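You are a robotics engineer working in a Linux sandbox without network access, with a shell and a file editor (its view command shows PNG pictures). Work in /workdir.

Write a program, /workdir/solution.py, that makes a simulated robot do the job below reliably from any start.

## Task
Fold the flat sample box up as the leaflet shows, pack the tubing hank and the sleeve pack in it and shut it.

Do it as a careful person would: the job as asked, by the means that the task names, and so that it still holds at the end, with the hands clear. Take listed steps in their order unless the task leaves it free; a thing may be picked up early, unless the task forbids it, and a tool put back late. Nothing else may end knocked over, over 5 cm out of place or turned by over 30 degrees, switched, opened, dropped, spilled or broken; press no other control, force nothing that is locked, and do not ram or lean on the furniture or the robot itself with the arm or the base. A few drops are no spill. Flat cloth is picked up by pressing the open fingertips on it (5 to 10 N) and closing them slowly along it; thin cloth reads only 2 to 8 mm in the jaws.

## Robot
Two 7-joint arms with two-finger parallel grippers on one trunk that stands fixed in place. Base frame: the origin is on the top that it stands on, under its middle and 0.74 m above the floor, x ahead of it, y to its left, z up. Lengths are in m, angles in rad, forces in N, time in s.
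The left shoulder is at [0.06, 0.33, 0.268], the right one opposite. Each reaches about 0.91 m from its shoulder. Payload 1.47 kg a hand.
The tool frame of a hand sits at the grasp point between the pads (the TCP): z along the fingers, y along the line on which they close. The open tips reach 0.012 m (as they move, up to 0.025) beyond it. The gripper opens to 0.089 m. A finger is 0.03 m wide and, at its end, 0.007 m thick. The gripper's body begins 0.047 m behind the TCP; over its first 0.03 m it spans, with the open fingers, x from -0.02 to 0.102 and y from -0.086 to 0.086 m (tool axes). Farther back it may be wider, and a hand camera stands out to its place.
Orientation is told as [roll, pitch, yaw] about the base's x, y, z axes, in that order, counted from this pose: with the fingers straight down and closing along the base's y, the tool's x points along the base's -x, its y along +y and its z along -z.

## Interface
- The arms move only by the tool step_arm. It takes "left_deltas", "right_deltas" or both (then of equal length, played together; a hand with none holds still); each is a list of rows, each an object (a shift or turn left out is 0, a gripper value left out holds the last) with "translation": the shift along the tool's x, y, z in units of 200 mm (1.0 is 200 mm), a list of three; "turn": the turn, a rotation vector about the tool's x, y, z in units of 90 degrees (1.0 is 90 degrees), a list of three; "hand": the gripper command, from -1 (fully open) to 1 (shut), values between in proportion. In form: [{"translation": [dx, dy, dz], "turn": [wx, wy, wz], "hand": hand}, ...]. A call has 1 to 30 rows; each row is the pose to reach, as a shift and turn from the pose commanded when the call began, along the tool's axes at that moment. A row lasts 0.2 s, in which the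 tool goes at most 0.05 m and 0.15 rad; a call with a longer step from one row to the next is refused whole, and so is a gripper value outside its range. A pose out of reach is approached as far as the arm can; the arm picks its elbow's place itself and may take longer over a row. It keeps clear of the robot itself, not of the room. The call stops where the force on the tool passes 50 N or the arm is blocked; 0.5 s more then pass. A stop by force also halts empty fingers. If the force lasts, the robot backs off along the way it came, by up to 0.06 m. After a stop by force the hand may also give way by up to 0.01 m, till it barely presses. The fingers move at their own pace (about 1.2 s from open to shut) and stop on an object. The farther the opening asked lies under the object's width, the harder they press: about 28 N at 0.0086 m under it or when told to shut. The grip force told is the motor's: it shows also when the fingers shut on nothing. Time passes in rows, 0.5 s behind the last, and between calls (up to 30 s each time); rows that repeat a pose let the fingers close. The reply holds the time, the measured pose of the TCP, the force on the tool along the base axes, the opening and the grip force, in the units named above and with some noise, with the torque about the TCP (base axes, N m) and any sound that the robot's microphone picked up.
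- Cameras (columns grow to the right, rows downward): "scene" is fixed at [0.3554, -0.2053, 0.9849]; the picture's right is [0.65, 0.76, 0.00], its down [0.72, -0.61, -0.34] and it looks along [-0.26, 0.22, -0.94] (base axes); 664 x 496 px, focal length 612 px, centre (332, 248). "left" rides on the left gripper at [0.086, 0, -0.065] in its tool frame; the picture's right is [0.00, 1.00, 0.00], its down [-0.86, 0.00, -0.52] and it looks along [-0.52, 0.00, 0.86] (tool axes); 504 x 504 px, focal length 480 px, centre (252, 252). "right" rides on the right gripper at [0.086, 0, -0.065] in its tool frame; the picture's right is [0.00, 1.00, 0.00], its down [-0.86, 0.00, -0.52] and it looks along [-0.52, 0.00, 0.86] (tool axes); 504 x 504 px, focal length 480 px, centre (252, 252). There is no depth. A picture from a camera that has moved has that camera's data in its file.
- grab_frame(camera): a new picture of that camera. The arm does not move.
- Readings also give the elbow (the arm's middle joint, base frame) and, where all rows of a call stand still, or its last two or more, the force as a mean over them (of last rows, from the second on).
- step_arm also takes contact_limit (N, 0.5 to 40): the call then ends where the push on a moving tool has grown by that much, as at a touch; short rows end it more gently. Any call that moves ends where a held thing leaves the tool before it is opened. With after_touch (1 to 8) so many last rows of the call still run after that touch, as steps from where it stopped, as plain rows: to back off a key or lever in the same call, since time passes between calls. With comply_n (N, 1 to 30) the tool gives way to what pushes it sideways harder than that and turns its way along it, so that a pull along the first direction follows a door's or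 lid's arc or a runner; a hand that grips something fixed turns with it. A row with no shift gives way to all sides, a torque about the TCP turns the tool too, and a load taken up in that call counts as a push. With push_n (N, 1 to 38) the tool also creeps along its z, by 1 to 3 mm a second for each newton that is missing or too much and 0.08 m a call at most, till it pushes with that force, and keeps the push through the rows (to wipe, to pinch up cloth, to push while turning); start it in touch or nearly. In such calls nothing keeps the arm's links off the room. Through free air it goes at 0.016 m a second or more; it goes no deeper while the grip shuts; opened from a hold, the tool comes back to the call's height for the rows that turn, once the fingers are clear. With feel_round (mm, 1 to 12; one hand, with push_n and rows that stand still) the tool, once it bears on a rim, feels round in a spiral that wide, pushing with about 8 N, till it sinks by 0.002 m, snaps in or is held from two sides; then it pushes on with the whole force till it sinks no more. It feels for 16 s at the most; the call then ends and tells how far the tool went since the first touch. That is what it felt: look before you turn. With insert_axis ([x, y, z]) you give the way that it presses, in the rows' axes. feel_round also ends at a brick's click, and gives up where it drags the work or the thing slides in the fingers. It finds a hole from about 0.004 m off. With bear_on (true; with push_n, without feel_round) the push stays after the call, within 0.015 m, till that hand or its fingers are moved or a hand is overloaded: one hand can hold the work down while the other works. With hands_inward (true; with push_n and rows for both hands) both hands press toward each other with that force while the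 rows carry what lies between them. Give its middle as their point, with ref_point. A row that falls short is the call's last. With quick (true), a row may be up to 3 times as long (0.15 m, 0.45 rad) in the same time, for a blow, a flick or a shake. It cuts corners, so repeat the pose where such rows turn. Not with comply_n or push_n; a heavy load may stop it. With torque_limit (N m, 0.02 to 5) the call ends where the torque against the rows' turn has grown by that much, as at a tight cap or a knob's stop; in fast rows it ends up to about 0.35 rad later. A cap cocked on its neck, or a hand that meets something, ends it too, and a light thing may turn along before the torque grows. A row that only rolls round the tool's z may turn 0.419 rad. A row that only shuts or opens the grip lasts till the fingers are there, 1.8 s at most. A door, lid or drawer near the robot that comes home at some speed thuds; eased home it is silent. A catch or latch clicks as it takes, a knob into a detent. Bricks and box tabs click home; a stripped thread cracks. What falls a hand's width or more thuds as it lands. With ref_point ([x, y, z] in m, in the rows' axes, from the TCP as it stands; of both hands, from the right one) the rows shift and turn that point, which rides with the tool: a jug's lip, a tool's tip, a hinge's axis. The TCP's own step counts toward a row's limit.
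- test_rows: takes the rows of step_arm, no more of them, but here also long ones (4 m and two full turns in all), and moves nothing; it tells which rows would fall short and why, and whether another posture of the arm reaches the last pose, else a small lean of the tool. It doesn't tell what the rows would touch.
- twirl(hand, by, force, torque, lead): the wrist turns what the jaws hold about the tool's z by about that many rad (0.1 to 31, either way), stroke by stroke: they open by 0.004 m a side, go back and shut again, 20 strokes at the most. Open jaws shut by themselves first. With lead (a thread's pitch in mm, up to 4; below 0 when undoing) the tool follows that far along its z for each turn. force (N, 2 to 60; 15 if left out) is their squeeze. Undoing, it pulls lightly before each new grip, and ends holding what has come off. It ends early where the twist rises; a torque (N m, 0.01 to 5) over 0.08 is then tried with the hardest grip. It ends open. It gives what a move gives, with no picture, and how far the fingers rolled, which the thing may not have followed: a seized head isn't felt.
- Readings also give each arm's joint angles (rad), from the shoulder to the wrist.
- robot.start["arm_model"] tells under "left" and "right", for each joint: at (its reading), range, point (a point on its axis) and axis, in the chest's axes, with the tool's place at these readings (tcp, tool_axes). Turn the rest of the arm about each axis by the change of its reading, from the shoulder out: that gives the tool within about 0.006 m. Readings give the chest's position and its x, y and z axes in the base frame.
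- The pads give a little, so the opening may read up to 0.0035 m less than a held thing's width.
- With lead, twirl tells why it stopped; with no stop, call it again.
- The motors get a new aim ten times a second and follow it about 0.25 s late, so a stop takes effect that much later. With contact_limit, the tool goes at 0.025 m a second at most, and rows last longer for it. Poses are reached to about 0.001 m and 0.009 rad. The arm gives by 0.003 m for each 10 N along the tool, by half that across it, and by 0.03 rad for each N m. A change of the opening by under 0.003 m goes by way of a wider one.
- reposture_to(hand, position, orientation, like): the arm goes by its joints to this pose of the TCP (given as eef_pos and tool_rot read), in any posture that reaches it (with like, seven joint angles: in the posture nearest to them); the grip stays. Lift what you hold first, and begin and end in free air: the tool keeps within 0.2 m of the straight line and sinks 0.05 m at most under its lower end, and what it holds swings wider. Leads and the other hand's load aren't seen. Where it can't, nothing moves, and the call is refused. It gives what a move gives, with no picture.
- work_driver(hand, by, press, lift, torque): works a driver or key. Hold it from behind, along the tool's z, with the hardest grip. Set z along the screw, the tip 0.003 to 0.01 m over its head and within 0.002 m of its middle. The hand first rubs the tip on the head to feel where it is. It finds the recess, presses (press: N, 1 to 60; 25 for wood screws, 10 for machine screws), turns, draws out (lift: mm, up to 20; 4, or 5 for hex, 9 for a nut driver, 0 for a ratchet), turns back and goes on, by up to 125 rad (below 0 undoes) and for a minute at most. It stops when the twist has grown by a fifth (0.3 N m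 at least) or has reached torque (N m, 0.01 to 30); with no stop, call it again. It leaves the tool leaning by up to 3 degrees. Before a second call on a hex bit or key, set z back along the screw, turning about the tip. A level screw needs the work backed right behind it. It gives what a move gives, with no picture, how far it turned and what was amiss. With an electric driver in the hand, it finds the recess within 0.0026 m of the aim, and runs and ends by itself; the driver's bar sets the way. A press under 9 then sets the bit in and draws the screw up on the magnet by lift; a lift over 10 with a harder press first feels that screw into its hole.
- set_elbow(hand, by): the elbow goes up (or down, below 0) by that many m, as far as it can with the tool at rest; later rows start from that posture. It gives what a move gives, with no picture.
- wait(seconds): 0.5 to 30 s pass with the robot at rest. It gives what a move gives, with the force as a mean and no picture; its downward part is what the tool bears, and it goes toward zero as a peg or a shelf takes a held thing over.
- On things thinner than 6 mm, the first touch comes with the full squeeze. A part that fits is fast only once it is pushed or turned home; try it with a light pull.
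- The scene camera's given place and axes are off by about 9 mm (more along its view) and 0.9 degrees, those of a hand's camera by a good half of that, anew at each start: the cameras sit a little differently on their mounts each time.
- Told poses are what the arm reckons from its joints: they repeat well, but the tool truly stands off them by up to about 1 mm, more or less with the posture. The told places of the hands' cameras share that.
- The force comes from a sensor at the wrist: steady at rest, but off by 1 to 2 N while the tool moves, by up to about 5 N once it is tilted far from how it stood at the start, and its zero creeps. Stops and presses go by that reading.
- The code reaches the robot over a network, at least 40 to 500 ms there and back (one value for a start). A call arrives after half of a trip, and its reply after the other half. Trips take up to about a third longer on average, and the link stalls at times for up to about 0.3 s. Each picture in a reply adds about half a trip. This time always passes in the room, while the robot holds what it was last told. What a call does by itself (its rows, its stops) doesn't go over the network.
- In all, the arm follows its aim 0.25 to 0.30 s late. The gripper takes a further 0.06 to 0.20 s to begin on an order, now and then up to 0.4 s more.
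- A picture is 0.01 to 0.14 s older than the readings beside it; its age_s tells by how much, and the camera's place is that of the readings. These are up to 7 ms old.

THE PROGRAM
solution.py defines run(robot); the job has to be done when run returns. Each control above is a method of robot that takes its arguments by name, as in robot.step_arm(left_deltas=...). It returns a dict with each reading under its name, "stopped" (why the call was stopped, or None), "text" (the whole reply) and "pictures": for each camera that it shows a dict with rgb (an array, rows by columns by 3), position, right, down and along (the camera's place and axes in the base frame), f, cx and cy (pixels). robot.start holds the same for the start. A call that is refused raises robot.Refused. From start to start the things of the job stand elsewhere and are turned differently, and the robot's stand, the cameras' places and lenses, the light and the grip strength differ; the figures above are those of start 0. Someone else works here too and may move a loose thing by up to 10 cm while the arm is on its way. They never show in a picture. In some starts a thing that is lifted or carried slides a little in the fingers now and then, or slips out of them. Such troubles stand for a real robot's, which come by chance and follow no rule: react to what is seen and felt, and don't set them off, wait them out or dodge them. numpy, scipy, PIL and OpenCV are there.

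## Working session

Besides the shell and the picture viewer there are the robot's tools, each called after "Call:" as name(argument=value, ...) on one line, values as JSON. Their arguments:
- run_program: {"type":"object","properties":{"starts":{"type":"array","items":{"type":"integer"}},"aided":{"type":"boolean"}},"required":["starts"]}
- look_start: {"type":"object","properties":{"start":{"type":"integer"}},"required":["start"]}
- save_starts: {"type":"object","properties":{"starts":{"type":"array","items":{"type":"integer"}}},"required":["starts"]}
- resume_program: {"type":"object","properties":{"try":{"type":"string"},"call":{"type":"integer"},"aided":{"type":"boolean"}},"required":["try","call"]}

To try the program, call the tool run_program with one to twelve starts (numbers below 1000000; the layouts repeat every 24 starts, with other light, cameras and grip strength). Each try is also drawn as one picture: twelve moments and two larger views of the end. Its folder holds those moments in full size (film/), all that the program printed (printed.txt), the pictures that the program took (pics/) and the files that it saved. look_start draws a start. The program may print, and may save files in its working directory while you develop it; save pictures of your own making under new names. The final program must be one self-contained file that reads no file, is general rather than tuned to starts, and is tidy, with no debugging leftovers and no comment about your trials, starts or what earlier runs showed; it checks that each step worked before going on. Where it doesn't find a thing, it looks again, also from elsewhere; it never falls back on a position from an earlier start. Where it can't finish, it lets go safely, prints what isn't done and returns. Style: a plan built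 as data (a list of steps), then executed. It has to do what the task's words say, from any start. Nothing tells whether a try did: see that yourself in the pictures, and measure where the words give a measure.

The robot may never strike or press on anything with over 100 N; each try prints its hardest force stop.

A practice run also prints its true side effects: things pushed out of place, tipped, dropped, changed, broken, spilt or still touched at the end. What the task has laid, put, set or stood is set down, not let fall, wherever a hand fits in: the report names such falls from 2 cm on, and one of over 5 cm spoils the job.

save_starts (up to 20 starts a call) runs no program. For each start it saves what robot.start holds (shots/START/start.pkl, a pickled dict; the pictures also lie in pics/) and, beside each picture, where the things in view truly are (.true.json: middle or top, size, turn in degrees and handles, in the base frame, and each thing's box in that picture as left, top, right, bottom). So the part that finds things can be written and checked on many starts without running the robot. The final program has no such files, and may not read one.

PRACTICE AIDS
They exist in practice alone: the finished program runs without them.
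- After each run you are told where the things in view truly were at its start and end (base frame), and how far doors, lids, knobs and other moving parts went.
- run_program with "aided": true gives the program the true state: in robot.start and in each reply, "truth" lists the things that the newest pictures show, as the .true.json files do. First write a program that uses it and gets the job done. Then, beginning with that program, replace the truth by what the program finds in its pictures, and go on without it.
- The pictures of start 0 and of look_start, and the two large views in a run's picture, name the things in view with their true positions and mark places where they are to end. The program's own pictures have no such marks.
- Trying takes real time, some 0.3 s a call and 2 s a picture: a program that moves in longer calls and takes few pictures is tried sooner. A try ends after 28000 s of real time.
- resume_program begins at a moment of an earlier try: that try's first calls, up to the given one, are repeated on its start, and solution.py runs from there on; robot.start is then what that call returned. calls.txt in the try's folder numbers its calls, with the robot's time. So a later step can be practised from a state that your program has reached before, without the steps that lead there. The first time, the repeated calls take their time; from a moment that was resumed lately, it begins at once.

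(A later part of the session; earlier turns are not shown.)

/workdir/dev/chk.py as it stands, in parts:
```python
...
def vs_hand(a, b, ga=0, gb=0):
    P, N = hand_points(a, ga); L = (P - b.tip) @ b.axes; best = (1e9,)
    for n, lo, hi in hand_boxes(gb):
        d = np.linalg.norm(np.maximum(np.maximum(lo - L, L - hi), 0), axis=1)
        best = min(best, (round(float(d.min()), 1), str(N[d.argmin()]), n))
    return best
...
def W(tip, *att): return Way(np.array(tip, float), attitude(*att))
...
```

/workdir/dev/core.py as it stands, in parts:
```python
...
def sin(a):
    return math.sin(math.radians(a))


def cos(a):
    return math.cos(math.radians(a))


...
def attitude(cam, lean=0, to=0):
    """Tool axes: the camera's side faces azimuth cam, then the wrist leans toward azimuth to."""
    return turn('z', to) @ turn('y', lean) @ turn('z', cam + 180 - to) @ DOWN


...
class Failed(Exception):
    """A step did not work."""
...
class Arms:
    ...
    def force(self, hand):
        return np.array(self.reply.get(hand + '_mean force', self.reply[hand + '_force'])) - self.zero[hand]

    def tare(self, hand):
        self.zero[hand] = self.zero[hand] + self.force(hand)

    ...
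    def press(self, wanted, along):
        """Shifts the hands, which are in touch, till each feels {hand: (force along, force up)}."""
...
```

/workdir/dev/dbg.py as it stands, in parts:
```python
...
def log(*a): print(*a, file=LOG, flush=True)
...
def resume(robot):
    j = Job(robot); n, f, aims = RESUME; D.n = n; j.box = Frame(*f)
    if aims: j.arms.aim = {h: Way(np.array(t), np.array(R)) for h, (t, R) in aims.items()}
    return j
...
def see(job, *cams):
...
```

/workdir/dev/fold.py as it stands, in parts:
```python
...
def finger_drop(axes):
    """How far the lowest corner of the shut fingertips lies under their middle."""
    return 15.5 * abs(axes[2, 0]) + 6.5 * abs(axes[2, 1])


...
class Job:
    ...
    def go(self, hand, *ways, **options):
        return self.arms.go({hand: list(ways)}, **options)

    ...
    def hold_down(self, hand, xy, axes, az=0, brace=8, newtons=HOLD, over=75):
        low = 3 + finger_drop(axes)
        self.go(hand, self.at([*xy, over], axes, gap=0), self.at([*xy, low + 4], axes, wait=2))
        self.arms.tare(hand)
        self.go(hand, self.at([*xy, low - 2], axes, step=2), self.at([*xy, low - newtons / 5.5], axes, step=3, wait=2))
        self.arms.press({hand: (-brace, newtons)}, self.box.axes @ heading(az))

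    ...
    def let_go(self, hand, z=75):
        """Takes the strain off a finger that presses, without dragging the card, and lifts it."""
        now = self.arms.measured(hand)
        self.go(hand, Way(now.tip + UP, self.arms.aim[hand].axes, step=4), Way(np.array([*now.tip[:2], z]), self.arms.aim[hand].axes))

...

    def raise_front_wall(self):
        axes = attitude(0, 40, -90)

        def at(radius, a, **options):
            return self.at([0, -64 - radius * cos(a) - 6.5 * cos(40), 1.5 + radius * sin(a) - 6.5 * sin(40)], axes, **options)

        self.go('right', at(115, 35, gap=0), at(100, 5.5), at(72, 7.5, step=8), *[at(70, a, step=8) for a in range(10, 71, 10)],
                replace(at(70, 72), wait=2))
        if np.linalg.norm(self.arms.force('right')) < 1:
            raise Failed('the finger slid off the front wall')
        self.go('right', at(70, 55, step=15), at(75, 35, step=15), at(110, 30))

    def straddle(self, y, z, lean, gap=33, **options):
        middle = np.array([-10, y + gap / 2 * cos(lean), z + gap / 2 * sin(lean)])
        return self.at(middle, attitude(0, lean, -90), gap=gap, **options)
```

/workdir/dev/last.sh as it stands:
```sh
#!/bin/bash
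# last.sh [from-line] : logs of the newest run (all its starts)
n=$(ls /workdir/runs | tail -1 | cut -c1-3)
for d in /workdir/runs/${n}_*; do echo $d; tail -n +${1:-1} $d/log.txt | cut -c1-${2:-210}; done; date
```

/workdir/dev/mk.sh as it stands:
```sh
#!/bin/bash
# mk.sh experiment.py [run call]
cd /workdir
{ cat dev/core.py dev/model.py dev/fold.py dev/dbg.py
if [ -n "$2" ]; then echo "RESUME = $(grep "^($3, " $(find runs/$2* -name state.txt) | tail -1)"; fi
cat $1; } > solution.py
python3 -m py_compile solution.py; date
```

View /workdir/tmp/m.png

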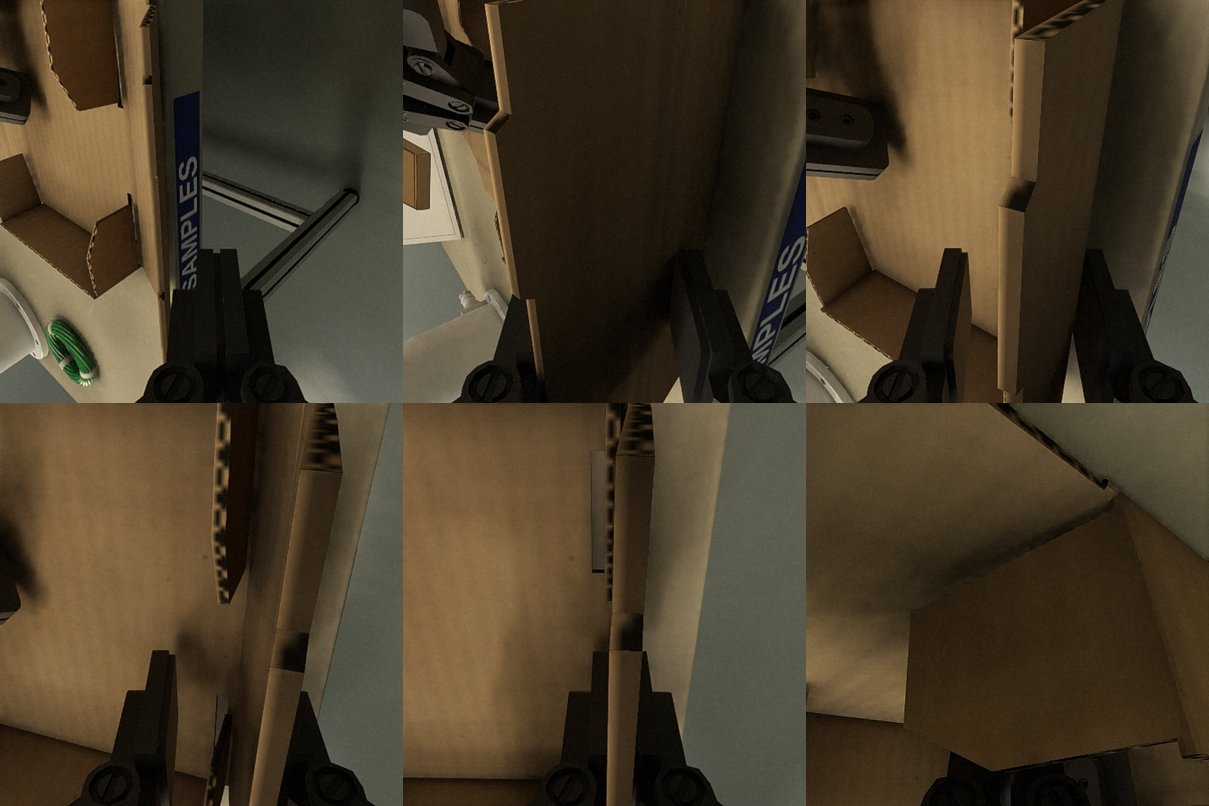

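```bash
cd /workdir
python3 - <<'E'
import re
s=open('dev/fold.py').read()
a=s.index("    def raise_front_wall"); b=s.index("    def straddle")
s=s[:a]+'''    def raise_front_wall(self):
        def at(y, z, lean=40, **options):
            return self.at([0, y, z], attitude(0, lean, -90), **options)

        def arc(radius, a, **options):
            return at(-69 - radius * cos(a), radius * sin(a) - 2.7, **options)

        self.go('right', arc(115, 35, gap=0), arc(100, 5.5), arc(72, 7.5, step=8), *[arc(70, a, step=8) for a in range(10, 71, 10)],
                at(-72, 58, step=8), at(-58, 54, step=5), at(-48, 50, 35, step=4, wait=2))
        see(self, 'right')  # DEV
        self.go('right', at(-41, 44, 25, step=3), at(-38, 35, 20, step=3, wait=2))
        see(self, 'right')  # DEV
        if np.linalg.norm(self.arms.force('right')) < 1:
            raise Failed('the finger slid off the front wall')
        self.go('right', at(-45, 50, 30, step=8), at(-75, 60, step=12), at(-115, 60, step=15), at(-140, 55))

'''+s[b:]
open('dev/fold.py','w').write(s)
E
cat > dev/x12.py <<'E'
def run(robot):
    j = resume(robot); a = j.arms; A = attitude
    S = j.straddle
    j.hold_down('left', (15, 35), A(40, 30, 45), -90, 6, 24, over=25)
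    j.go('right', j.at([-100, -150, 90], A(-90)))
    j.raise_front_wall(); j.box = see(j, 'right')
    j.go('right', S(-135, 25, 55), S(-110, 23, 55, step=10), S(-67, 25, 55, step=4, wait=2)); see(j, 'right')
    j.go('right', S(-66.5, 23, 42, step=2), S(-66, 19, 33, step=2, wait=2)); see(j, 'right')
    j.go('right', S(-65.5, 14, 15, 25, step=2, wait=2)); see(j, 'right')
    j.go('right', S(-66, 17, 0, 25, step=2), S(-72, 17, 0, 25, step=2, wait=2)); see(j, 'right')
    j.go('right', j.at([-10, -60.5, 17], A(0), gap=0, step=3, wait=4)); see(j, 'right')
    j.go('right', j.at([-10, -60.5, 17], A(0), gap=30, step=3, wait=4)); see(j, 'right')
E
sh dev/mk.sh dev/x12.py 046 69; cat dev/chk.py
```

```text
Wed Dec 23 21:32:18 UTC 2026
"""offline clearance + IK checks"""
import sys, pickle; sys.path.insert(0, '/workdir/dev')
exec(open('/workdir/dev/core.py').read()); exec(open('/workdir/dev/model.py').read())
from kin import Kin
np.set_printoptions(precision=1, suppress=True)
def tip_len(gap):
    s = (gap / 2 - 44.46 + 35.465) / 55
    return 55 * math.sqrt(1 - s * s) + 59.098 + 61.5 - 149.8
def hand_boxes(gap=0):
    g = gap / 2; d = tip_len(0) - tip_len(gap); B = []
    for s in (1, -1):
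        def y(a, b): return sorted((s * a, s * b))
        B += [('pad', (-15.5, 15.5), y(g, g + 6.5), (d, d + 40)), ('stem', (-8, 8), y(g, g + 12.5), (d + 8, d + 40))]
        for k in range(4): B.append(('widen', (-10, 10), y(g + 4 * k, g + 12.5 + 4.4 * (k + .5)), (d + 40 + 4.5 * k, d + 44.5 + 4.5 * k)))
        B.append(('knuckle', (-17, 17), y(0, 52 + g * .77), (58 + d, 100)))
    B += [('body', (-20, 20), (-53, 53), (68, 102)), ('body2', (-37, 37), (-53, 53), (100, 175)), ('cam', (35, 102), (-22, 22), (84, 125)),
          ('blackbox', (-58, -35), (-20, 20), (100, 147)), ('wrist', (-45, 45), (-45, 45), (175, 300))]
    return [(n, np.array([x[0], yy[0], -h[1]]), np.array([x[1], yy[1], -h[0]])) for n, x, yy, h in B]
def hand_points(way, gap=0):
    P = []; N = []
    for n, lo, hi in hand_boxes(gap):
        ax = [np.linspace(lo[i], hi[i], max(2, int((hi[i] - lo[i]) / 5) + 1)) for i in range(3)]
        G = np.stack(np.meshgrid(*ax, indexing='ij'), -1).reshape(-1, 3)
        G = G[((G == lo) | (G == hi)).any(1)]; P.append(G); N += [n] * len(G)
    return np.concatenate(P) @ way.axes.T + way.tip, np.array(N)
def poly_dist(P, poly):
    A = np.array(poly, float); Bv = np.roll(A, -1, 0) - A
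    D = P[:, None] - A; t = np.clip((D * Bv).sum(-1) / (Bv * Bv).sum(-1), 0, 1)
    d = np.linalg.norm(D - t[..., None] * Bv, axis=-1).min(1)
    c = Bv[:, 0] * D[..., 1] - Bv[:, 1] * D[..., 0]
    return np.where((c >= 0).all(1) | (c <= 0).all(1), 0, d)
def vs_box(way, angles, gap=0, thr=10):
    P, N = hand_points(way, gap); out = {}
    for name in PANELS:
        R, t = panel_pose(name, angles); L = (P - t) @ R
        d = np.hypot(poly_dist(L[:, :2], PANELS[name][3]), np.maximum(np.abs(L[:, 2] - 1.5) - 1.5, 0))
        if d.min() < thr: out[name] = f'{d.min():.1f}{N[d.argmin()]}'
    if P[:, 2].min() < thr: out['table'] = f'{P[:, 2].min():.1f}{N[P[:, 2].argmin()]}'
    return out
def vs_hand(a, b, ga=0, gb=0):
    P, N = hand_points(a, ga); L = (P - b.tip) @ b.axes; best = (1e9,)
    for n, lo, hi in hand_boxes(gb):
        d = np.linalg.norm(np.maximum(np.maximum(lo - L, L - hi), 0), axis=1)
        best = min(best, (round(float(d.min()), 1), str(N[d.argmin()]), n))
    return best
START = pickle.load(open('/workdir/shots/0/start.pkl', 'rb')); KIN = {h: Kin(START, h) for h in HANDS}
def ik(h, way, q=None, iters=200, null=0.05):
    k = KIN[h]; p = (way.tip - TIP * way.axes[:, 2]) / 1000; mid = k.lim.mean(1); half = (k.lim[:, 1] - k.lim[:, 0]) / 2
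    seeds = [q] if q is not None else [np.array([a, -0.7, b, 2.4, 0, 1.3, c]) for a in (-.5, .8) for b in (0, .8) for c in (-2, 0, 2)]
    best = None
    for q in seeds:
        q = np.array(q, float)
        for it in range(iters):
            t, R, P, A = k.fk(q); e = np.r_[p - t, 0.3 * rotvec(way.axes @ R.T)]
            J = np.r_[np.cross(A, t - P).T, 0.3 * A.T]; Ji = J.T @ np.linalg.inv(J @ J.T + 1e-4 * np.eye(6))
            dq = Ji @ e + (np.eye(7) - Ji @ J) @ (-((q - mid) / half) ** 7) * (null if it < iters - 10 else 0)
            q = np.clip(q + dq * min(1, 0.3 / (np.abs(dq).max() + 1e-9)), k.lim[:, 0], k.lim[:, 1])
        m = np.degrees(np.minimum(q - k.lim[:, 0], k.lim[:, 1] - q)); ok = np.linalg.norm(e) < 1e-3
        if best is None or (ok, m.min()) > best[0]: best = ((ok, m.min()), q, int(m.argmin()) + 1, P[3])
    return best
def W(tip, *att): return Way(np.array(tip, float), attitude(*att))
def reach(h, box, way):
    (ok, m), q, j, el = ik(h, box.way(way.tip, way.axes), iters=60)
    return f"{'ok' if ok else 'NO'} margin {m:.0f} j{j} q{np.round(np.degrees(q)).astype(int)}"
```

Call:
resume_program(try="runs/046_start3", call=69, aided=true)

```text
start 3: the program ran to its end; ended at 217 s after 26 calls; force stops 0; side effects: flat box is still touched; flat box inner is still touched; picture: runs/047_start3/film.png
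truly, at the start (base frame, m): flat sample box middle [0.197, -0.048, 0.002], turned 94.0 degrees; tubing hank middle [0.203, -0.279, 0.009], turned -18.0 degrees; flat sample box inside top [0.195, -0.048, 0.003], turned 94.0 degrees; sleeve pack middle [0.032, 0.187, 0.013], turned 43.0 degrees; flat sample box right front ear middle [0.276, 0.058, 0.002], turned to -0.0 degrees (shut 90.0, open 0.0); flat sample box inner wall middle [0.326, -0.04, 0.002], turned to 0.0 degrees (shut 90.0, open 0.0); flat sample box wall top middle [0.304, -0.041, 0.002], turned to -0.0 degrees (shut 90.0, open 0.0); flat sample box front wall middle [0.281, -0.043, 0.002], turned to -0.0 degrees (shut 90.0, open 0.0); flat sample box right side middle [0.191, 0.053, 0.002], turned to 0.0 degrees (shut 90.0, open 0.0); flat sample box left front ear middle [0.288, -0.144, 0.002], turned to -0.0 degrees (shut 90.0, open 0.0); flat sample box right back ear middle [0.108, 0.047, 0.002], turned to 0.0 degrees (shut 90.0, open 0.0); flat sample box left side middle [0.203, -0.149, 0.002], turned to 0.0 degrees (shut 90.0, open 0.0); flat sample box back wall middle [0.113, -0.053, 0.002], turned to -0.0 degrees (shut 90.0, open 0.0); flat sample box left back ear middle [0.121, -0.154, 0.002], turned to 0.0 degrees (shut 90.0, open 0.0)
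truly, at the end (base frame, m): flat sample box middle [0.279, -0.001, 0.001], turned 90.0 degrees; flat sample box inside top [0.277, -0.001, 0.003], turned 90.0 degrees; sleeve pack middle [0.032, 0.187, 0.013], turned 43.0 degrees; flat sample box wall top middle [0.343, -0.001, 0.044], turned to 17.7 degrees (shut 90.0, open 0.0); flat sample box inner wall middle [0.331, -0.001, 0.031], turned to 129.5 degrees (shut 90.0, open 0.0); flat sample box front wall middle [0.344, -0.001, 0.021], turned to 88.7 degrees (shut 90.0, open 0.0); flat sample box back wall middle [0.195, -0.002, 0.002], turned to 0.4 degrees (shut 90.0, open 0.0); flat sample box right side middle [0.279, 0.08, 0.021], turned to 88.8 degrees (shut 90.0, open 0.0); flat sample box left back ear middle [0.214, -0.062, 0.021], turned to 77.9 degrees (shut 90.0, open 0.0); flat sample box left side middle [0.279, -0.083, 0.021], turned to 88.9 degrees (shut 90.0, open 0.0); flat sample box lid middle [0.117, -0.002, 0.002], turned to -0.0 degrees (shut 90.0, open 0.0); flat sample box left lid wing middle [0.114, -0.093, 0.002], turned to 0.0 degrees (shut 90.0, open 0.0); flat sample box lid flap middle [0.043, -0.002, 0.002], turned to -0.0 degrees (shut 90.0, open 0.0); yellow probe sleeve middle [0.252, 0.449, 0.007], turned -90.0 degrees; leaflet middle [-0.202, -0.062, 0.133], turned 96.0 degrees
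truly, parts that move: flat sample box right front ear turns from 90 (shut) to 0 (open) degrees: -0 at the start, -70.5 to 146.5 on the way, 89.4 at the end; flat sample box inner wall turns from 90 (shut) to 0 (open) degrees: 0 at the start, 0 to 135.4 on the way, 129.5 at the end; flat sample box wall top turns from 90 (shut) to 0 (open) degrees: -0 at the start, -0 to 23.3 on the way, 17.7 at the end; flat sample box front wall turns from 90 (shut) to 0 (open) degrees: -0 at the start, -0.3 to 90.6 on the way, 88.7 at the end; flat sample box right side turns from 90 (shut) to 0 (open) degrees: 0 at the start, 0 to 158.2 on the way, 88.8 at the end; flat sample box left front ear turns from 90 (shut) to 0 (open) degrees: -0 at the start, -72.6 to 146.2 on the way, 89.4 at the end; flat sample box right back ear turns from 90 (shut) to 0 (open) degrees: 0 at the start, -70.5 to 79.1 on the way, 78.8 at the end; flat sample box left side turns from 90 (shut) to 0 (open) degrees: 0 at the start, 0 to 158.8 on the way, 88.9 at the end
```

```bash
cd /workdir; sh dev/last.sh 1 220
```

```text
/workdir/runs/047_start3
#70 172s | l [14.9 34.9 15.6] e[-0.1 -0.1 0.6] F[0.9 -0.8 -1.1] g0.0
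#71 174s | l [14.7 35. 9.9] e[-0.3 0. 3.2] F[1.2 1.3 9.9] g0.0
#72 176s | l [14.6 34.9 9.7] e[-2.1 0.5 6.7] F[1.4 1.8 20.4] g0.0
#73 177s | l [14.6 34.8 9.7] e[-2.7 2. 7.3] F[1.3 6.1 24.6] g0.0
#74 180s | r [-100.1 -149.7 90. ] e[-0.1 0.3 0. ] F[0. -0.1 -0.3] g0.0
#75 187s | r [0.4 -103.9 58.5] e[0.4 0.1 0.6] F[0.6 -2. -0.6] g0.0
#76 190s | r [1.1 -47.6 52.5] e[1.1 0.4 2.5] F[0.7 -0.8 5.7] g0.0
#77 SEE BW=0 FW=82 IW=78 LBE=78 LFE=89 LID=0 LS=88 RBE=79 RFE=90 RS=87 RW=0 WT=13 box=([-1.0, -0.0, 1.0], 0, 0)
#78 194s | r [1.6 -38.6 40. ] e[1.6 -0.6 5. ] F[-1. 0.1 12. ] g0.0
#79 SEE BW=0 FW=91 IW=108 LBE=78 LFE=90 LID=0 LS=88 RBE=79 RFE=90 RS=87 RW=0 WT=13 box=([-1.0, -0.0, 1.0], 0, 0)
#80 197s | r [0.4 -139.2 54.8] e[0.4 0.8 -0.2] F[-0. 0.3 -0.5] g0.0
#81 SEE BW=0 FW=48 IW=56 LBE=78 LFE=89 LID=0 LS=88 RBE=79 RFE=90 RS=87 RW=0 WT=1 box=([-1.0, -0.0, 1.0], 0, 0)
#82 202s | r [-9.9 -57.6 39.6] e[0.1 -0.1 1.1] F[0.4 -1. 1. ] g33.3
#83 SEE BW=0 FW=89 IW=72 LBE=78 LFE=89 LID=0 LS=88 RBE=79 RFE=90 RS=87 RW=0 WT=3 box=([0.0, -1.0, 1.0], 0, 0)
#84 204s | r [-9.5 -51.9 29.2] e[0.5 0.3 1.2] F[0.2 -0.5 2.3] g33.3
#85 SEE BW=0 FW=90 IW=102 LBE=78 LFE=90 LID=0 LS=88 RBE=79 RFE=90 RS=87 RW=0 WT=9 box=([0.0, -1.0, 1.0], 0, 0)
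#86 208s | r [-9.8 -54.1 19.1] e[0.2 -0.7 1.9] F[0.4 -1.4 3.1] g26.5
#87 SEE BW=0 FW=89 IW=130 LBE=78 LFE=89 LID=0 LS=88 RBE=79 RFE=89 RS=87 RW=0 WT=9 box=([0.0, -1.0, 1.0], 0, 0)
#88 210s | r [-10.2 -53.5 17.2] e[-0.2 6. 0.2] F[-1.1 -0.6 1.7] g26.7 stopped in row 4 (right hand): the held thing left the tool; the commanded pose is now the measured one
#89 211s | l [15.7 33.7 10.3] e[-2.5 0.9 7.9] F[-0.6 3.4 25.8] g0.0 | r [-9.6 -54.9 16.3] e[0.4 4.6 -0.7] F[-0.7 5.5 0.9] g25.5 stopped in row 4 (right hand): the held thing left the tool; the commanded pose is now the m
#90 212s | l [15.5 33.4 9.5] e[-2.7 0.7 7.1] F[1.3 5. 29.6] g0.0 | r [-9.9 -56.1 15.9] e[0.1 3.4 -1.1] F[2.6 5.4 -0.8] g26.0
#91 SEE BW=0 FW=90 IW=135 LBE=78 LFE=90 LID=0 LS=88 RBE=79 RFE=89 RS=88 RW=0 WT=8 box=([0.0, -2.0, 1.0], 0, 0)
#92 214s | r [-10.2 -59. 15. ] e[-0.2 1.5 -2. ] F[2.5 4.5 0.2] g19.5
#93 SEE BW=0 FW=91 IW=134 LBE=78 LFE=90 LID=0 LS=89 RBE=79 RFE=90 RS=89 RW=0 WT=23 box=([0.0, -3.0, 1.0], 0, 0)
#94 217s | r [-10.3 -60.7 17.7] e[-0.3 -0.2 0.7] F[0.2 1.2 0.7] g30.0
#95 SEE BW=0 FW=89 IW=130 LBE=78 LFE=89 LID=0 LS=89 RBE=79 RFE=89 RS=89 RW=0 WT=18 box=([0.0, -3.0, 1.0], 0, 0)
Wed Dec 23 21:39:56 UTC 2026
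```

```bash
cd /workdir
cat > dev/x13.py <<'E'
def run(robot):
    j = resume(robot); a = j.arms; A = attitude
    for g in (15, 11, 7, 3, 0):
        j.go('right', j.at([-10, -60.5, 15], A(0), gap=g, step=3, wait=4)); log(a.reply['right_grip_force']); see(j, 'right')
    j.go('right', j.at([-10, -60.5, 15], A(0), gap=30, step=3, wait=4)); see(j, 'right')
E
sh dev/mk.sh dev/x13.py 047 93; tail -5 runs/047_start3/calls.txt | cut -c1-200
```

```text
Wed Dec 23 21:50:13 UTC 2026
91 212.2 s grab_frame
92 214.1 s step_arm
93 214.3 s grab_frame
94 216.7 s step_arm
95 216.9 s grab_frame
```

Call:
resume_program(try="runs/047_start3", call=93, aided=true)

```text
start 3: the program ran to its end; ended at 229 s after 12 calls; force stops 0; side effects: flat box is still touched; flat box inner is still touched; picture: runs/048_start3/film.png
truly, at the start (base frame, m): flat sample box middle [0.197, -0.048, 0.002], turned 94.0 degrees; tubing hank middle [0.203, -0.279, 0.009], turned -18.0 degrees; flat sample box inside top [0.195, -0.048, 0.003], turned 94.0 degrees; sleeve pack middle [0.032, 0.187, 0.013], turned 43.0 degrees; flat sample box right front ear middle [0.276, 0.058, 0.002], turned to -0.0 degrees (shut 90.0, open 0.0); flat sample box inner wall middle [0.326, -0.04, 0.002], turned to 0.0 degrees (shut 90.0, open 0.0); flat sample box wall top middle [0.304, -0.041, 0.002], turned to -0.0 degrees (shut 90.0, open 0.0); flat sample box front wall middle [0.281, -0.043, 0.002], turned to -0.0 degrees (shut 90.0, open 0.0); flat sample box right side middle [0.191, 0.053, 0.002], turned to 0.0 degrees (shut 90.0, open 0.0); flat sample box left front ear middle [0.288, -0.144, 0.002], turned to -0.0 degrees (shut 90.0, open 0.0); flat sample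 box right back ear middle [0.108, 0.047, 0.002], turned to 0.0 degrees (shut 90.0, open 0.0); flat sample box left side middle [0.203, -0.149, 0.002], turned to 0.0 degrees (shut 90.0, open 0.0); flat sample box back wall middle [0.113, -0.053, 0.002], turned to -0.0 degrees (shut 90.0, open 0.0); flat sample box left back ear middle [0.121, -0.154, 0.002], turned to 0.0 degrees (shut 90.0, open 0.0)
truly, at the end (base frame, m): flat sample box middle [0.279, -0.002, 0.001], turned 90.0 degrees; tubing hank middle [0.203, -0.279, 0.009], turned -18.0 degrees; flat sample box inside top [0.277, -0.002, 0.003], turned 90.0 degrees; sleeve pack middle [0.032, 0.187, 0.013], turned 43.0 degrees; flat sample box wall top middle [0.342, -0.002, 0.043], turned to 40.3 degrees (shut 90.0, open 0.0); flat sample box inner wall middle [0.332, -0.002, 0.028], turned to 115.7 degrees (shut 90.0, open 0.0); flat sample box front wall middle [0.344, -0.002, 0.021], turned to 88.2 degrees (shut 90.0, open 0.0); flat sample box right back ear middle [0.214, 0.058, 0.021], turned to 78.8 degrees (shut 90.0, open 0.0); flat sample box left front ear middle [0.34, -0.059, 0.021], turned to 89.4 degrees (shut 90.0, open 0.0); flat sample box back wall middle [0.195, -0.002, 0.002], turned to 0.4 degrees (shut 90.0, open 0.0); flat sample box right side middle [0.279, 0.08, 0.021], turned to 89.7 degrees (shut 90.0, open 0.0); flat sample box left back ear middle [0.213, -0.061, 0.021], turned to 77.9 degrees (shut 90.0, open 0.0); flat sample box left side middle [0.279, -0.083, 0.021], turned to 89.7 degrees (shut 90.0, open 0.0); flat sample box lid middle [0.117, -0.001, 0.002], turned to -0.0 degrees (shut 90.0, open 0.0); flat sample box left lid wing middle [0.114, -0.093, 0.002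], turned to 0.0 degrees (shut 90.0, open 0.0); flat sample box lid flap middle [0.043, -0.001, 0.002], turned to -0.0 degrees (shut 90.0, open 0.0)
truly, parts that move: flat sample box right front ear turns from 90 (shut) to 0 (open) degrees: -0 at the start, -0 to 90.1 on the way, 89.4 at the end; flat sample box inner wall turns from 90 (shut) to 0 (open) degrees: 0 at the start, 0 to 135.4 on the way, 115.7 at the end; flat sample box wall top turns from 90 (shut) to 0 (open) degrees: -0 at the start, -0 to 54.2 on the way, 40.3 at the end; flat sample box front wall turns from 90 (shut) to 0 (open) degrees: -0 at the start, -0 to 90.8 on the way, 88.2 at the end; flat sample box right side turns from 90 (shut) to 0 (open) degrees: 0 at the start, 0 to 89.8 on the way, 89.7 at the end; flat sample box left front ear turns from 90 (shut) to 0 (open) degrees: -0 at the start, -0 to 90.1 on the way, 89.4 at the end; flat sample box right back ear turns from 90 (shut) to 0 (open) degrees: 0 at the start, 0 to 78.9 on the way, 78.8 at the end; flat sample box left side turns from 90 (shut) to 0 (open) degrees: 0 at the start, 0 to 89.9 on the way, 89.7 at the end
```

```bash
cd /workdir; sh dev/last.sh 1 220
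```

```text
/workdir/runs/048_start3
#94 216s | r [-10.4 -60.2 15.2] e[-0.4 0.3 0.2] F[-0.1 3.7 0.1] g17.5
7.0
#95 SEE BW=0 FW=91 IW=132 LBE=78 LFE=90 LID=0 LS=89 RBE=79 RFE=90 RS=89 RW=0 WT=27 box=([0.0, -3.0, 1.0], 0, 0)
#96 219s | r [-10.3 -60.7 14.9] e[-0.3 -0.2 -0.1] F[0.1 1.7 0.3] g16.5
12.3
#97 SEE BW=0 FW=91 IW=131 LBE=78 LFE=90 LID=0 LS=89 RBE=79 RFE=90 RS=89 RW=0 WT=31 box=([0.0, -3.0, 1.0], 0, 0)
#98 221s | r [-10.5 -61.9 14.9] e[-0.5 -1.4 -0.1] F[0.4 -1.9 0.1] g14.0
22.7
#99 SEE BW=0 FW=91 IW=129 LBE=78 LFE=90 LID=0 LS=90 RBE=79 RFE=90 RS=89 RW=0 WT=39 box=([0.0, -3.0, 1.0], 0, 0)
#100 223s | r [-10.5 -62.9 14.8] e[-0.5 -2.4 -0.2] F[0.9 -3.6 0.1] g12.0
23.1
#101 SEE BW=0 FW=91 IW=126 LBE=78 LFE=90 LID=0 LS=90 RBE=79 RFE=90 RS=90 RW=0 WT=46 box=([0.0, -3.0, 1.0], 0, 0)
#102 225s | r [-10.7 -63.7 14.7] e[-0.7 -3.2 -0.3] F[0.9 -5. 0. ] g10.0
22.6
#103 SEE BW=0 FW=91 IW=123 LBE=78 LFE=90 LID=0 LS=90 RBE=79 RFE=90 RS=90 RW=0 WT=54 box=([-1.0, -3.0, 1.0], 0, 0)
#104 228s | r [-10.6 -63.7 15. ] e[-0.6 -3.2 0. ] F[0.5 1.2 1.4] g30.5
#105 SEE BW=0 FW=88 IW=116 LBE=78 LFE=89 LID=0 LS=90 RBE=79 RFE=89 RS=90 RW=0 WT=40 box=([-1.0, -3.0, 1.0], 0, 0)
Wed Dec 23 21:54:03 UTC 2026
```

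```bash
cd /workdir
cat > tmp/t.py <<'E'
exec(open('/workdir/dev/chk.py').read())
for x in (55,65,75):
  for lean in (35,45):
    print(x,lean,vs_hand(W([-10,-63,15],0),W([x,-59,46+15.5*sin(lean)],0,lean,0),14,0))
E
python3 tmp/t.py
cat > dev/x13.py <<'E'
def run(robot):
    j = resume(robot); a = j.arms; A = attitude
    j.let_go('left', 60)
    ax = A(0, 45, 0); d = finger_drop(ax)
    j.go('left', j.at([80, 30, 80], ax), j.at([80, -59, 70], ax), j.at([80, -59, 49 + d], ax, wait=2)); a.tare('left')
    j.go('right', j.at([-10, -62, 15], A(0), gap=13, step=3, wait=4)); see(j, 'right')
    for z in (44, 41, 38, 35, 32):
        j.go('left', j.at([80, -59, z + d], ax, step=1.5, wait=2)); see(j, 'right')
        if a.force('left')[2] > 30: break
    j.go('right', j.at([-10, -62, 15], A(0), gap=0, step=3, wait=4)); see(j, 'right')
    j.let_go('left', 70)
    j.go('right', j.at([-10, -62, 15], A(0), gap=40, step=3, wait=4)); see(j, 'right')
E
sh dev/mk.sh dev/x13.py 048 103
```

```text
55 35 (0.0, 'cam', 'body')
55 45 (0.0, 'cam', 'body')
65 35 (0.0, 'cam', 'body')
65 45 (0.6, 'cam', 'widen')
75 35 (1.4, 'cam', 'widen')
75 45 (2.8, 'cam', 'pad')
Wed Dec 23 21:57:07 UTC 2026
```

Call:
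resume_program(try="runs/048_start3", call=103, aided=true)

```text
start 3: the program ran to its end; ended at 250 s after 19 calls; force stops 0; side effects: flat box roll is still touched; picture: runs/049_start3/film.png
truly, at the start (base frame, m): flat sample box middle [0.197, -0.048, 0.002], turned 94.0 degrees; tubing hank middle [0.203, -0.279, 0.009], turned -18.0 degrees; flat sample box inside top [0.195, -0.048, 0.003], turned 94.0 degrees; sleeve pack middle [0.032, 0.187, 0.013], turned 43.0 degrees; flat sample box right front ear middle [0.276, 0.058, 0.002], turned to -0.0 degrees (shut 90.0, open 0.0); flat sample box inner wall middle [0.326, -0.04, 0.002], turned to 0.0 degrees (shut 90.0, open 0.0); flat sample box wall top middle [0.304, -0.041, 0.002], turned to -0.0 degrees (shut 90.0, open 0.0); flat sample box front wall middle [0.281, -0.043, 0.002], turned to -0.0 degrees (shut 90.0, open 0.0); flat sample box right side middle [0.191, 0.053, 0.002], turned to 0.0 degrees (shut 90.0, open 0.0); flat sample box left front ear middle [0.288, -0.144, 0.002], turned to -0.0 degrees (shut 90.0, open 0.0); flat sample box right back ear middle [0.108, 0.047, 0.002], turned to 0.0 degrees (shut 90.0, open 0.0); flat sample box left side middle [0.203, -0.149, 0.002], turned to 0.0 degrees (shut 90.0, open 0.0); flat sample box back wall middle [0.113, -0.053, 0.002], turned to -0.0 degrees (shut 90.0, open 0.0); flat sample box left back ear middle [0.121, -0.154, 0.002], turned to 0.0 degrees (shut 90.0, open 0.0)
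truly, at the end (base frame, m): flat sample box middle [0.27, -0.002, 0.002], turned 90.0 degrees; flat sample box inside top [0.268, -0.002, 0.003], turned 90.0 degrees; sleeve pack middle [0.032, 0.187, 0.013], turned 43.0 degrees; flat sample box inner wall middle [0.338, -0.002, 0.045], turned to 79.4 degrees (shut 90.0, open 0.0); flat sample box wall top middle [0.356, -0.002, 0.037], turned to 31.8 degrees (shut 90.0, open 0.0); flat sample box right side middle [0.27, 0.081, 0.021], turned to 87.5 degrees (shut 90.0, open 0.0); flat sample box left side middle [0.27, -0.084, 0.021], turned to 87.9 degrees (shut 90.0, open 0.0); flat sample box left back ear middle [0.205, -0.062, 0.022], turned to 77.8 degrees (shut 90.0, open 0.0); flat sample box right back ear middle [0.205, 0.059, 0.022], turned to 78.7 degrees (shut 90.0, open 0.0); flat sample box back wall middle [0.186, -0.002, 0.002], turned to 0.0 degrees (shut 90.0, open 0.0); flat sample box lid middle [0.108, -0.002, 0.002], turned to -0.0 degrees (shut 90.0, open 0.0); flat sample box right lid wing middle [0.105, 0.09, 0.002], turned to 0.0 degrees (shut 90.0, open 0.0); flat sample box left lid wing middle [0.105, -0.093, 0.002], turned to 0.0 degrees (shut 90.0, open 0.0); flat sample box lid flap middle [0.034, -0.002, 0.002], turned to -0.0 degrees (shut 90.0, open 0.0); yellow probe sleeve middle [0.252, 0.449, 0.007], turned -90.0 degrees; blue probe sleeve middle [0.3, 0.476, 0.007], turned -90.0 degrees
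truly, parts that move: flat sample box right front ear turns from 90 (shut) to 0 (open) degrees: -0 at the start, -0 to -0 on the way, -0 at the end; flat sample box inner wall turns from 90 (shut) to 0 (open) degrees: 0 at the start, 0 to 133.9 on the way, 79.4 at the end; flat sample box wall top turns from 90 (shut) to 0 (open) degrees: -0 at the start, -0 to 58.1 on the way, 31.8 at the end; flat sample box front wall turns from 90 (shut) to 0 (open) degrees: -0 at the start, -0 to 90.8 on the way, 55.5 at the end; flat sample box right side turns from 90 (shut) to 0 (open) degrees: 0 at the start, 0 to 90 on the way, 87.5 at the end; flat sample box left front ear turns from 90 (shut) to 0 (open) degrees: -0 at the start, -0 to -0 on the way, -0 at the end; flat sample box right back ear turns from 90 (shut) to 0 (open) degrees: 0 at the start, 0 to 78.8 on the way, 78.7 at the end; flat sample box left side turns from 90 (shut) to 0 (open) degrees: 0 at the start, 0 to 90 on the way, 87.9 at the end
```

```bash
cd /workdir; sh dev/last.sh 1 220
```

```text
/workdir/runs/049_start3
#104 228s | l [14.4 32.8 59.3] e[-0.4 0.2 -0.7] F[1. -0.8 -1.1] g0.0
#105 231s | l [79.8 -59. 58.5] e[-0.2 0. -1.4] F[0.8 -0.3 0. ] g0.0
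#106 233s | r [-10.3 -61.5 15.1] e[-0.3 0.5 0.1] F[0.4 0.5 1.1] g14.0
#107 SEE BW=0 FLAP=0 FW=90 IW=119 LBE=78 LID=0 LS=90 LW=0 RBE=79 RS=90 WT=49 box=([0.0, -3.0, 2.0], 0, 0)
#108 235s | l [79.9 -59.1 54.1] e[-0.1 -0.1 -0.8] F[-0. 0.2 -0.1] g0.0
#109 SEE BW=0 FLAP=0 FW=90 IW=119 LBE=78 LID=0 LS=90 LW=0 RBE=79 RS=90 WT=49 box=([0.0, -3.0, 2.0], 0, 0)
#110 237s | l [79.9 -58.7 51. ] e[-0.1 0.3 -0.9] F[-0.2 0.1 0.1] g0.0
#111 SEE BW=0 FLAP=0 FW=90 IW=119 LBE=78 LID=0 LS=90 LW=0 RBE=79 RS=90 WT=49 box=([0.0, -3.0, 2.0], 0, 0)
#112 239s | l [79.9 -58.9 47.8] e[-0.1 0.1 -1.1] F[-0.1 0.1 -0.1] g0.0
#113 SEE BW=0 FLAP=0 FW=90 IW=119 LBE=78 LID=0 LS=90 LW=0 RBE=79 RS=90 WT=49 box=([0.0, -3.0, 2.0], 0, 0)
#114 241s | l [80.1 -58.5 45.5] e[0.1 0.5 -0.4] F[-0. -0.1 0.1] g0.0
#115 SEE BW=0 FLAP=0 FW=90 IW=119 LBE=78 LID=0 LS=90 LW=0 RBE=79 RS=90 WT=49 box=([0.0, -3.0, 2.0], 0, 0)
#116 243s | l [80.2 -58.6 43.4] e[0.2 0.4 0.4] F[0.6 1.4 3.2] g0.0
#117 SEE BW=0 FLAP=0 FW=90 IW=119 LBE=78 LID=0 LS=90 LW=0 RBE=79 RS=90 WT=49 box=([0.0, -3.0, 2.0], 0, 0)
#118 246s | r [-11. -62.1 14.9] e[-1. -0.1 -0.1] F[-0.2 -0.8 0.2] g9.5
#119 SEE BW=0 FLAP=0 FW=91 IW=122 LBE=78 LID=0 LS=90 LW=0 RBE=79 RS=90 WT=56 box=([-1.0, -1.0, 2.0], 0, 1)
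#120 247s | l [80.3 -57.9 68.5] e[-0.1 0.6 -1.5] F[-0.4 0.1 -0.3] g0.0
#121 250s | r [-10.8 -62.1 14.8] e[-0.8 -0.1 -0.2] F[0.3 0.1 0.1] g40.5
#122 SEE BW=0 FLAP=0 IW=79 LBE=78 LID=0 LS=88 LW=0 RBE=79 RS=88 WT=32 box=([-1.0, 6.0, 2.0], 0, 0)
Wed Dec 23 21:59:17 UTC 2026
```

```bash
cd /workdir; cat > dev/x13.py <<'E'
def run(robot):
    j = resume(robot); a = j.arms; A = attitude
    j.let_go('left', 60)
    j.go('right', j.at([-10, -62, 15], A(0), gap=14, step=3, wait=4))
    ax = A(0, 45, 0); d = finger_drop(ax)
    j.go('left', j.at([80, 30, 80], ax), j.at([80, -59, 70], ax), j.at([68, -59, 49 + d], ax, wait=2)); a.tare('left')
    for z in (43, 39, 35, 32, 29):
        j.go('left', j.at([68, -59, z + d], ax, step=1.5, wait=2)); see(j, 'right')
        if a.force('left')[2] > 30: break
    j.go('right', j.at([-10, -62, 15], A(0), gap=0, step=3, wait=4)); see(j, 'right')
    j.let_go('left', 70)
    j.go('right', j.at([-10, -62, 15], A(0), gap=40, step=3, wait=4)); see(j, 'right')
E
sh dev/mk.sh dev/x13.py 048 103
```

```text
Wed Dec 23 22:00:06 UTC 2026
```

Call:
resume_program(try="runs/048_start3", call=103, aided=true)

```text
start 3: the program ran to its end; ended at 250 s after 18 calls; force stops 0; side effects: flat box roll is still touched; picture: runs/050_start3/film.png
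truly, at the start (base frame, m): flat sample box middle [0.197, -0.048, 0.002], turned 94.0 degrees; tubing hank middle [0.203, -0.279, 0.009], turned -18.0 degrees; flat sample box inside top [0.195, -0.048, 0.003], turned 94.0 degrees; sleeve pack middle [0.032, 0.187, 0.013], turned 43.0 degrees; flat sample box right front ear middle [0.276, 0.058, 0.002], turned to -0.0 degrees (shut 90.0, open 0.0); flat sample box inner wall middle [0.326, -0.04, 0.002], turned to 0.0 degrees (shut 90.0, open 0.0); flat sample box wall top middle [0.304, -0.041, 0.002], turned to -0.0 degrees (shut 90.0, open 0.0); flat sample box front wall middle [0.281, -0.043, 0.002], turned to -0.0 degrees (shut 90.0, open 0.0); flat sample box right side middle [0.191, 0.053, 0.002], turned to 0.0 degrees (shut 90.0, open 0.0); flat sample box left front ear middle [0.288, -0.144, 0.002], turned to -0.0 degrees (shut 90.0, open 0.0); flat sample box right back ear middle [0.108, 0.047, 0.002], turned to 0.0 degrees (shut 90.0, open 0.0); flat sample box left side middle [0.203, -0.149, 0.002], turned to 0.0 degrees (shut 90.0, open 0.0); flat sample box back wall middle [0.113, -0.053, 0.002], turned to -0.0 degrees (shut 90.0, open 0.0); flat sample box left back ear middle [0.121, -0.154, 0.002], turned to 0.0 degrees (shut 90.0, open 0.0)
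truly, at the end (base frame, m): flat sample box middle [0.27, 0.0, 0.002], turned 90.0 degrees; flat sample box inside top [0.268, 0.0, 0.003], turned 90.0 degrees; sleeve pack middle [0.032, 0.187, 0.013], turned 43.0 degrees; flat sample box inner wall middle [0.337, 0.0, 0.045], turned to 79.4 degrees (shut 90.0, open 0.0); flat sample box wall top middle [0.356, 0.0, 0.037], turned to 30.9 degrees (shut 90.0, open 0.0); flat sample box right side middle [0.269, 0.082, 0.021], turned to 87.5 degrees (shut 90.0, open 0.0); flat sample box left side middle [0.27, -0.082, 0.021], turned to 87.9 degrees (shut 90.0, open 0.0); flat sample box left back ear middle [0.204, -0.061, 0.022], turned to 77.8 degrees (shut 90.0, open 0.0); flat sample box right back ear middle [0.204, 0.06, 0.022], turned to 78.7 degrees (shut 90.0, open 0.0); flat sample box back wall middle [0.186, -0.001, 0.002], turned to 0.0 degrees (shut 90.0, open 0.0); flat sample box lid middle [0.107, -0.001, 0.002], turned to -0.0 degrees (shut 90.0, open 0.0); flat sample box right lid wing middle [0.104, 0.091, 0.002], turned to 0.0 degrees (shut 90.0, open 0.0); flat sample box left lid wing middle [0.105, -0.092, 0.002], turned to 0.0 degrees (shut 90.0, open 0.0); flat sample box lid flap middle [0.033, -0.001, 0.002], turned to -0.0 degrees (shut 90.0, open 0.0); yellow probe sleeve middle [0.252, 0.449, 0.007], turned -90.0 degrees; blue probe sleeve middle [0.3, 0.476, 0.007], turned -90.0 degrees
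truly, parts that move: flat sample box right front ear turns from 90 (shut) to 0 (open) degrees: -0 at the start, -0 to -0 on the way, -0 at the end; flat sample box inner wall turns from 90 (shut) to 0 (open) degrees: 0 at the start, 0 to 123.3 on the way, 79.4 at the end; flat sample box wall top turns from 90 (shut) to 0 (open) degrees: -0 at the start, -0 to 58.2 on the way, 30.9 at the end; flat sample box front wall turns from 90 (shut) to 0 (open) degrees: -0 at the start, -0 to 90.8 on the way, 55.5 at the end; flat sample box right side turns from 90 (shut) to 0 (open) degrees: 0 at the start, 0 to 89.9 on the way, 87.5 at the end; flat sample box left front ear turns from 90 (shut) to 0 (open) degrees: -0 at the start, -0 to -0 on the way, -0 at the end; flat sample box right back ear turns from 90 (shut) to 0 (open) degrees: 0 at the start, 0 to 78.8 on the way, 78.7 at the end; flat sample box left side turns from 90 (shut) to 0 (open) degrees: 0 at the start, 0 to 90 on the way, 87.9 at the end
```

```bash
cd /workdir; sh dev/last.sh 1 220
```

```text
/workdir/runs/050_start3
#104 227s | l [14.7 32.8 59.3] e[-0.4 0.2 -0.7] F[1.2 -0.6 -1.2] g0.0
#105 229s | r [-10.2 -61.6 14.9] e[-0.2 0.4 -0.1] F[0.1 0.7 1.3] g15.2
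#106 233s | l [67.4 -59. 59.2] e[-0.6 0. -0.8] F[0.6 -0.2 -0.1] g0.0
#107 235s | l [67.1 -59.6 55.5] e[-0.9 -0.6 1.5] F[1.2 1.7 6.3] g0.0
#108 SEE BW=0 FLAP=0 FW=90 IW=120 LBE=78 LID=0 LS=90 LW=0 RBE=79 RS=90 WT=46 box=([0.0, -3.0, 2.0], 0, 0)
#109 237s | l [67.2 -60. 55. ] e[-0.8 -1. 5. ] F[2.9 3.2 14.6] g0.0
#110 SEE BW=0 FLAP=0 FW=90 IW=119 LBE=78 LID=0 LS=90 LW=0 RBE=79 RS=90 WT=47 box=([0.0, -3.0, 2.0], 0, 1)
#111 239s | l [68.3 -61.2 52.2] e[0.3 -2.2 6.2] F[5.7 4.4 18. ] g0.0
#112 SEE BW=0 FLAP=0 FW=90 IW=117 LBE=78 LID=0 LS=90 LW=0 RBE=79 RS=90 WT=50 box=([0.0, -3.0, 4.0], -1, 2)
#113 241s | l [68.4 -61.6 51. ] e[0.4 -2.6 8. ] F[6.2 5.2 22.8] g0.0
#114 SEE BW=0 FLAP=0 FW=90 IW=116 LBE=78 LID=0 LS=90 LW=0 RBE=79 RS=90 WT=52 box=([0.0, -3.0, 4.0], -1, 3)
#115 243s | l [68.1 -62.1 50.9] e[0.1 -3.1 10.9] F[5.7 5.8 28.2] g0.0
#116 SEE BW=0 FLAP=0 FW=90 IW=116 LBE=78 LID=0 LS=90 LW=0 RBE=79 RS=90 WT=53 box=([0.0, -3.0, 4.0], -2, 3)
#117 246s | r [-11.8 -64.9 14.9] e[-1.8 -2.9 -0.1] F[-1.7 -4. 0. ] g9.5
#118 SEE BW=0 FLAP=0 FW=91 IW=122 LBE=78 LID=0 LS=90 LW=0 RBE=79 RS=89 WT=58 box=([-1.0, -4.0, 3.0], -2, 1)
#119 248s | l [67.7 -60.2 67.9] e[-0.2 0.4 -2.1] F[-0.1 -1.6 -3.9] g0.0
#120 250s | r [-8.9 -62. 15.9] e[1.1 -0. 0.9] F[0.8 0.8 3.6] g40.5
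#121 SEE BW=0 FLAP=0 FW=56 IW=79 LBE=78 LID=0 LS=88 LW=0 RBE=79 RS=88 WT=31 box=([1.0, 6.0, 2.0], 0, 0)
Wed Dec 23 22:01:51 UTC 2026
```

```bash
cd /workdir
cat > dev/x12.py <<'E'
def run(robot):
    j = resume(robot); a = j.arms; A = attitude
    S = j.straddle
    j.hold_down('left', (15, 15), A(40, 30, 45), -90, 8, 33, over=25)
    j.go('right', j.at([-100, -150, 90], A(-90)))
    def at(y, z, lean=40, **options):
        return j.at([0, y, z], attitude(0, lean, -90), **options)
    def arc(radius, a, **options):
        return at(-69 - radius * cos(a), radius * sin(a) - 2.7, **options)
    j.go('right', arc(115, 35, gap=0), arc(100, 5.5, wait=2)); a.tare('right')
    j.go('right', arc(72, 7.5, step=8), *[arc(70, a, step=8) for a in range(10, 61, 10)], at(-85, 50, step=6), at(-73, 45.5, step=4, wait=2)); see(j, 'right')
    for y in (-67, -63, -59, -55, -51, -47):
        j.go('right', at(y, 45.5, step=2, wait=2)); see(j, 'right')
    for y, z in ((-47, 42), (-47, 38)):
        j.go('right', at(y, z, 30, step=2, wait=2)); see(j, 'right')
    j.go('right', at(-45, 50, 30, step=8), at(-75, 60, step=12), at(-115, 60, step=15), at(-140, 55)); see(j, 'right')
E
sh dev/mk.sh dev/x12.py 046 69
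```

```text
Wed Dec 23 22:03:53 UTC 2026
```

Call:
resume_program(try="runs/046_start3", call=69, aided=true)

```text
start 3: the program ran to its end; ended at 208 s after 25 calls; force stops 0; side effects: flat box is still touched; picture: runs/051_start3/film.png
truly, at the start (base frame, m): flat sample box middle [0.197, -0.048, 0.002], turned 94.0 degrees; tubing hank middle [0.203, -0.279, 0.009], turned -18.0 degrees; flat sample box inside top [0.195, -0.048, 0.003], turned 94.0 degrees; sleeve pack middle [0.032, 0.187, 0.013], turned 43.0 degrees; flat sample box right front ear middle [0.276, 0.058, 0.002], turned to -0.0 degrees (shut 90.0, open 0.0); flat sample box inner wall middle [0.326, -0.04, 0.002], turned to 0.0 degrees (shut 90.0, open 0.0); flat sample box wall top middle [0.304, -0.041, 0.002], turned to -0.0 degrees (shut 90.0, open 0.0); flat sample box front wall middle [0.281, -0.043, 0.002], turned to -0.0 degrees (shut 90.0, open 0.0); flat sample box right side middle [0.191, 0.053, 0.002], turned to 0.0 degrees (shut 90.0, open 0.0); flat sample box left front ear middle [0.288, -0.144, 0.002], turned to -0.0 degrees (shut 90.0, open 0.0); flat sample box right back ear middle [0.108, 0.047, 0.002], turned to 0.0 degrees (shut 90.0, open 0.0); flat sample box left side middle [0.203, -0.149, 0.002], turned to 0.0 degrees (shut 90.0, open 0.0); flat sample box back wall middle [0.113, -0.053, 0.002], turned to -0.0 degrees (shut 90.0, open 0.0); flat sample box left back ear middle [0.121, -0.154, 0.002], turned to 0.0 degrees (shut 90.0, open 0.0)
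truly, at the end (base frame, m): flat sample box middle [0.276, 0.0, 0.001], turned 90.0 degrees; tubing hank middle [0.203, -0.279, 0.009], turned -18.0 degrees; flat sample box inside top [0.274, 0.0, 0.003], turned 90.0 degrees; sleeve pack middle [0.032, 0.187, 0.013], turned 43.0 degrees; flat sample box right back ear middle [0.211, 0.06, 0.022], turned to 78.8 degrees (shut 90.0, open 0.0); flat sample box right side middle [0.277, 0.082, 0.021], turned to 87.5 degrees (shut 90.0, open 0.0); flat sample box inner wall middle [0.371, -0.001, 0.049], turned to 65.1 degrees (shut 90.0, open 0.0); flat sample box back wall middle [0.192, 0.0, 0.001], turned to 0.2 degrees (shut 90.0, open 0.0); flat sample box wall top middle [0.373, -0.001, 0.028], turned to 1.4 degrees (shut 90.0, open 0.0); flat sample box right front ear middle [0.338, 0.057, 0.022], turned to 88.0 degrees (shut 90.0, open 0.0); flat sample box left back ear middle [0.21, -0.06, 0.022], turned to 77.9 degrees (shut 90.0, open 0.0); flat sample box front wall middle [0.356, -0.001, 0.014], turned to 38.8 degrees (shut 90.0, open 0.0); flat sample box left side middle [0.276, -0.083, 0.021], turned to 87.9 degrees (shut 90.0, open 0.0); flat sample box left front ear middle [0.337, -0.059, 0.022], turned to 87.9 degrees (shut 90.0, open 0.0); flat sample box lid middle [0.114, 0.0, 0.002], turned to -0.0 degrees (shut 90.0, open 0.0); flat sample box left lid wing middle [0.111, -0.091, 0.002], turned to 0.0 degrees (shut 90.0, open 0.0)
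truly, parts that move: flat sample box right front ear turns from 90 (shut) to 0 (open) degrees: -0 at the start, -0 to 89.8 on the way, 88 at the end; flat sample box inner wall turns from 90 (shut) to 0 (open) degrees: 0 at the start, 0 to 114 on the way, 65.1 at the end; flat sample box wall top turns from 90 (shut) to 0 (open) degrees: -0 at the start, -0 to 13.6 on the way, 1.4 at the end; flat sample box front wall turns from 90 (shut) to 0 (open) degrees: -0 at the start, -0 to 71.7 on the way, 38.8 at the end; flat sample box right side turns from 90 (shut) to 0 (open) degrees: 0 at the start, 0 to 89.8 on the way, 87.5 at the end; flat sample box left front ear turns from 90 (shut) to 0 (open) degrees: -0 at the start, -0 to 89.4 on the way, 87.9 at the end; flat sample box right back ear turns from 90 (shut) to 0 (open) degrees: 0 at the start, 0 to 78.9 on the way, 78.8 at the end; flat sample box left side turns from 90 (shut) to 0 (open) degrees: 0 at the start, 0 to 89.8 on the way, 87.9 at the end
```

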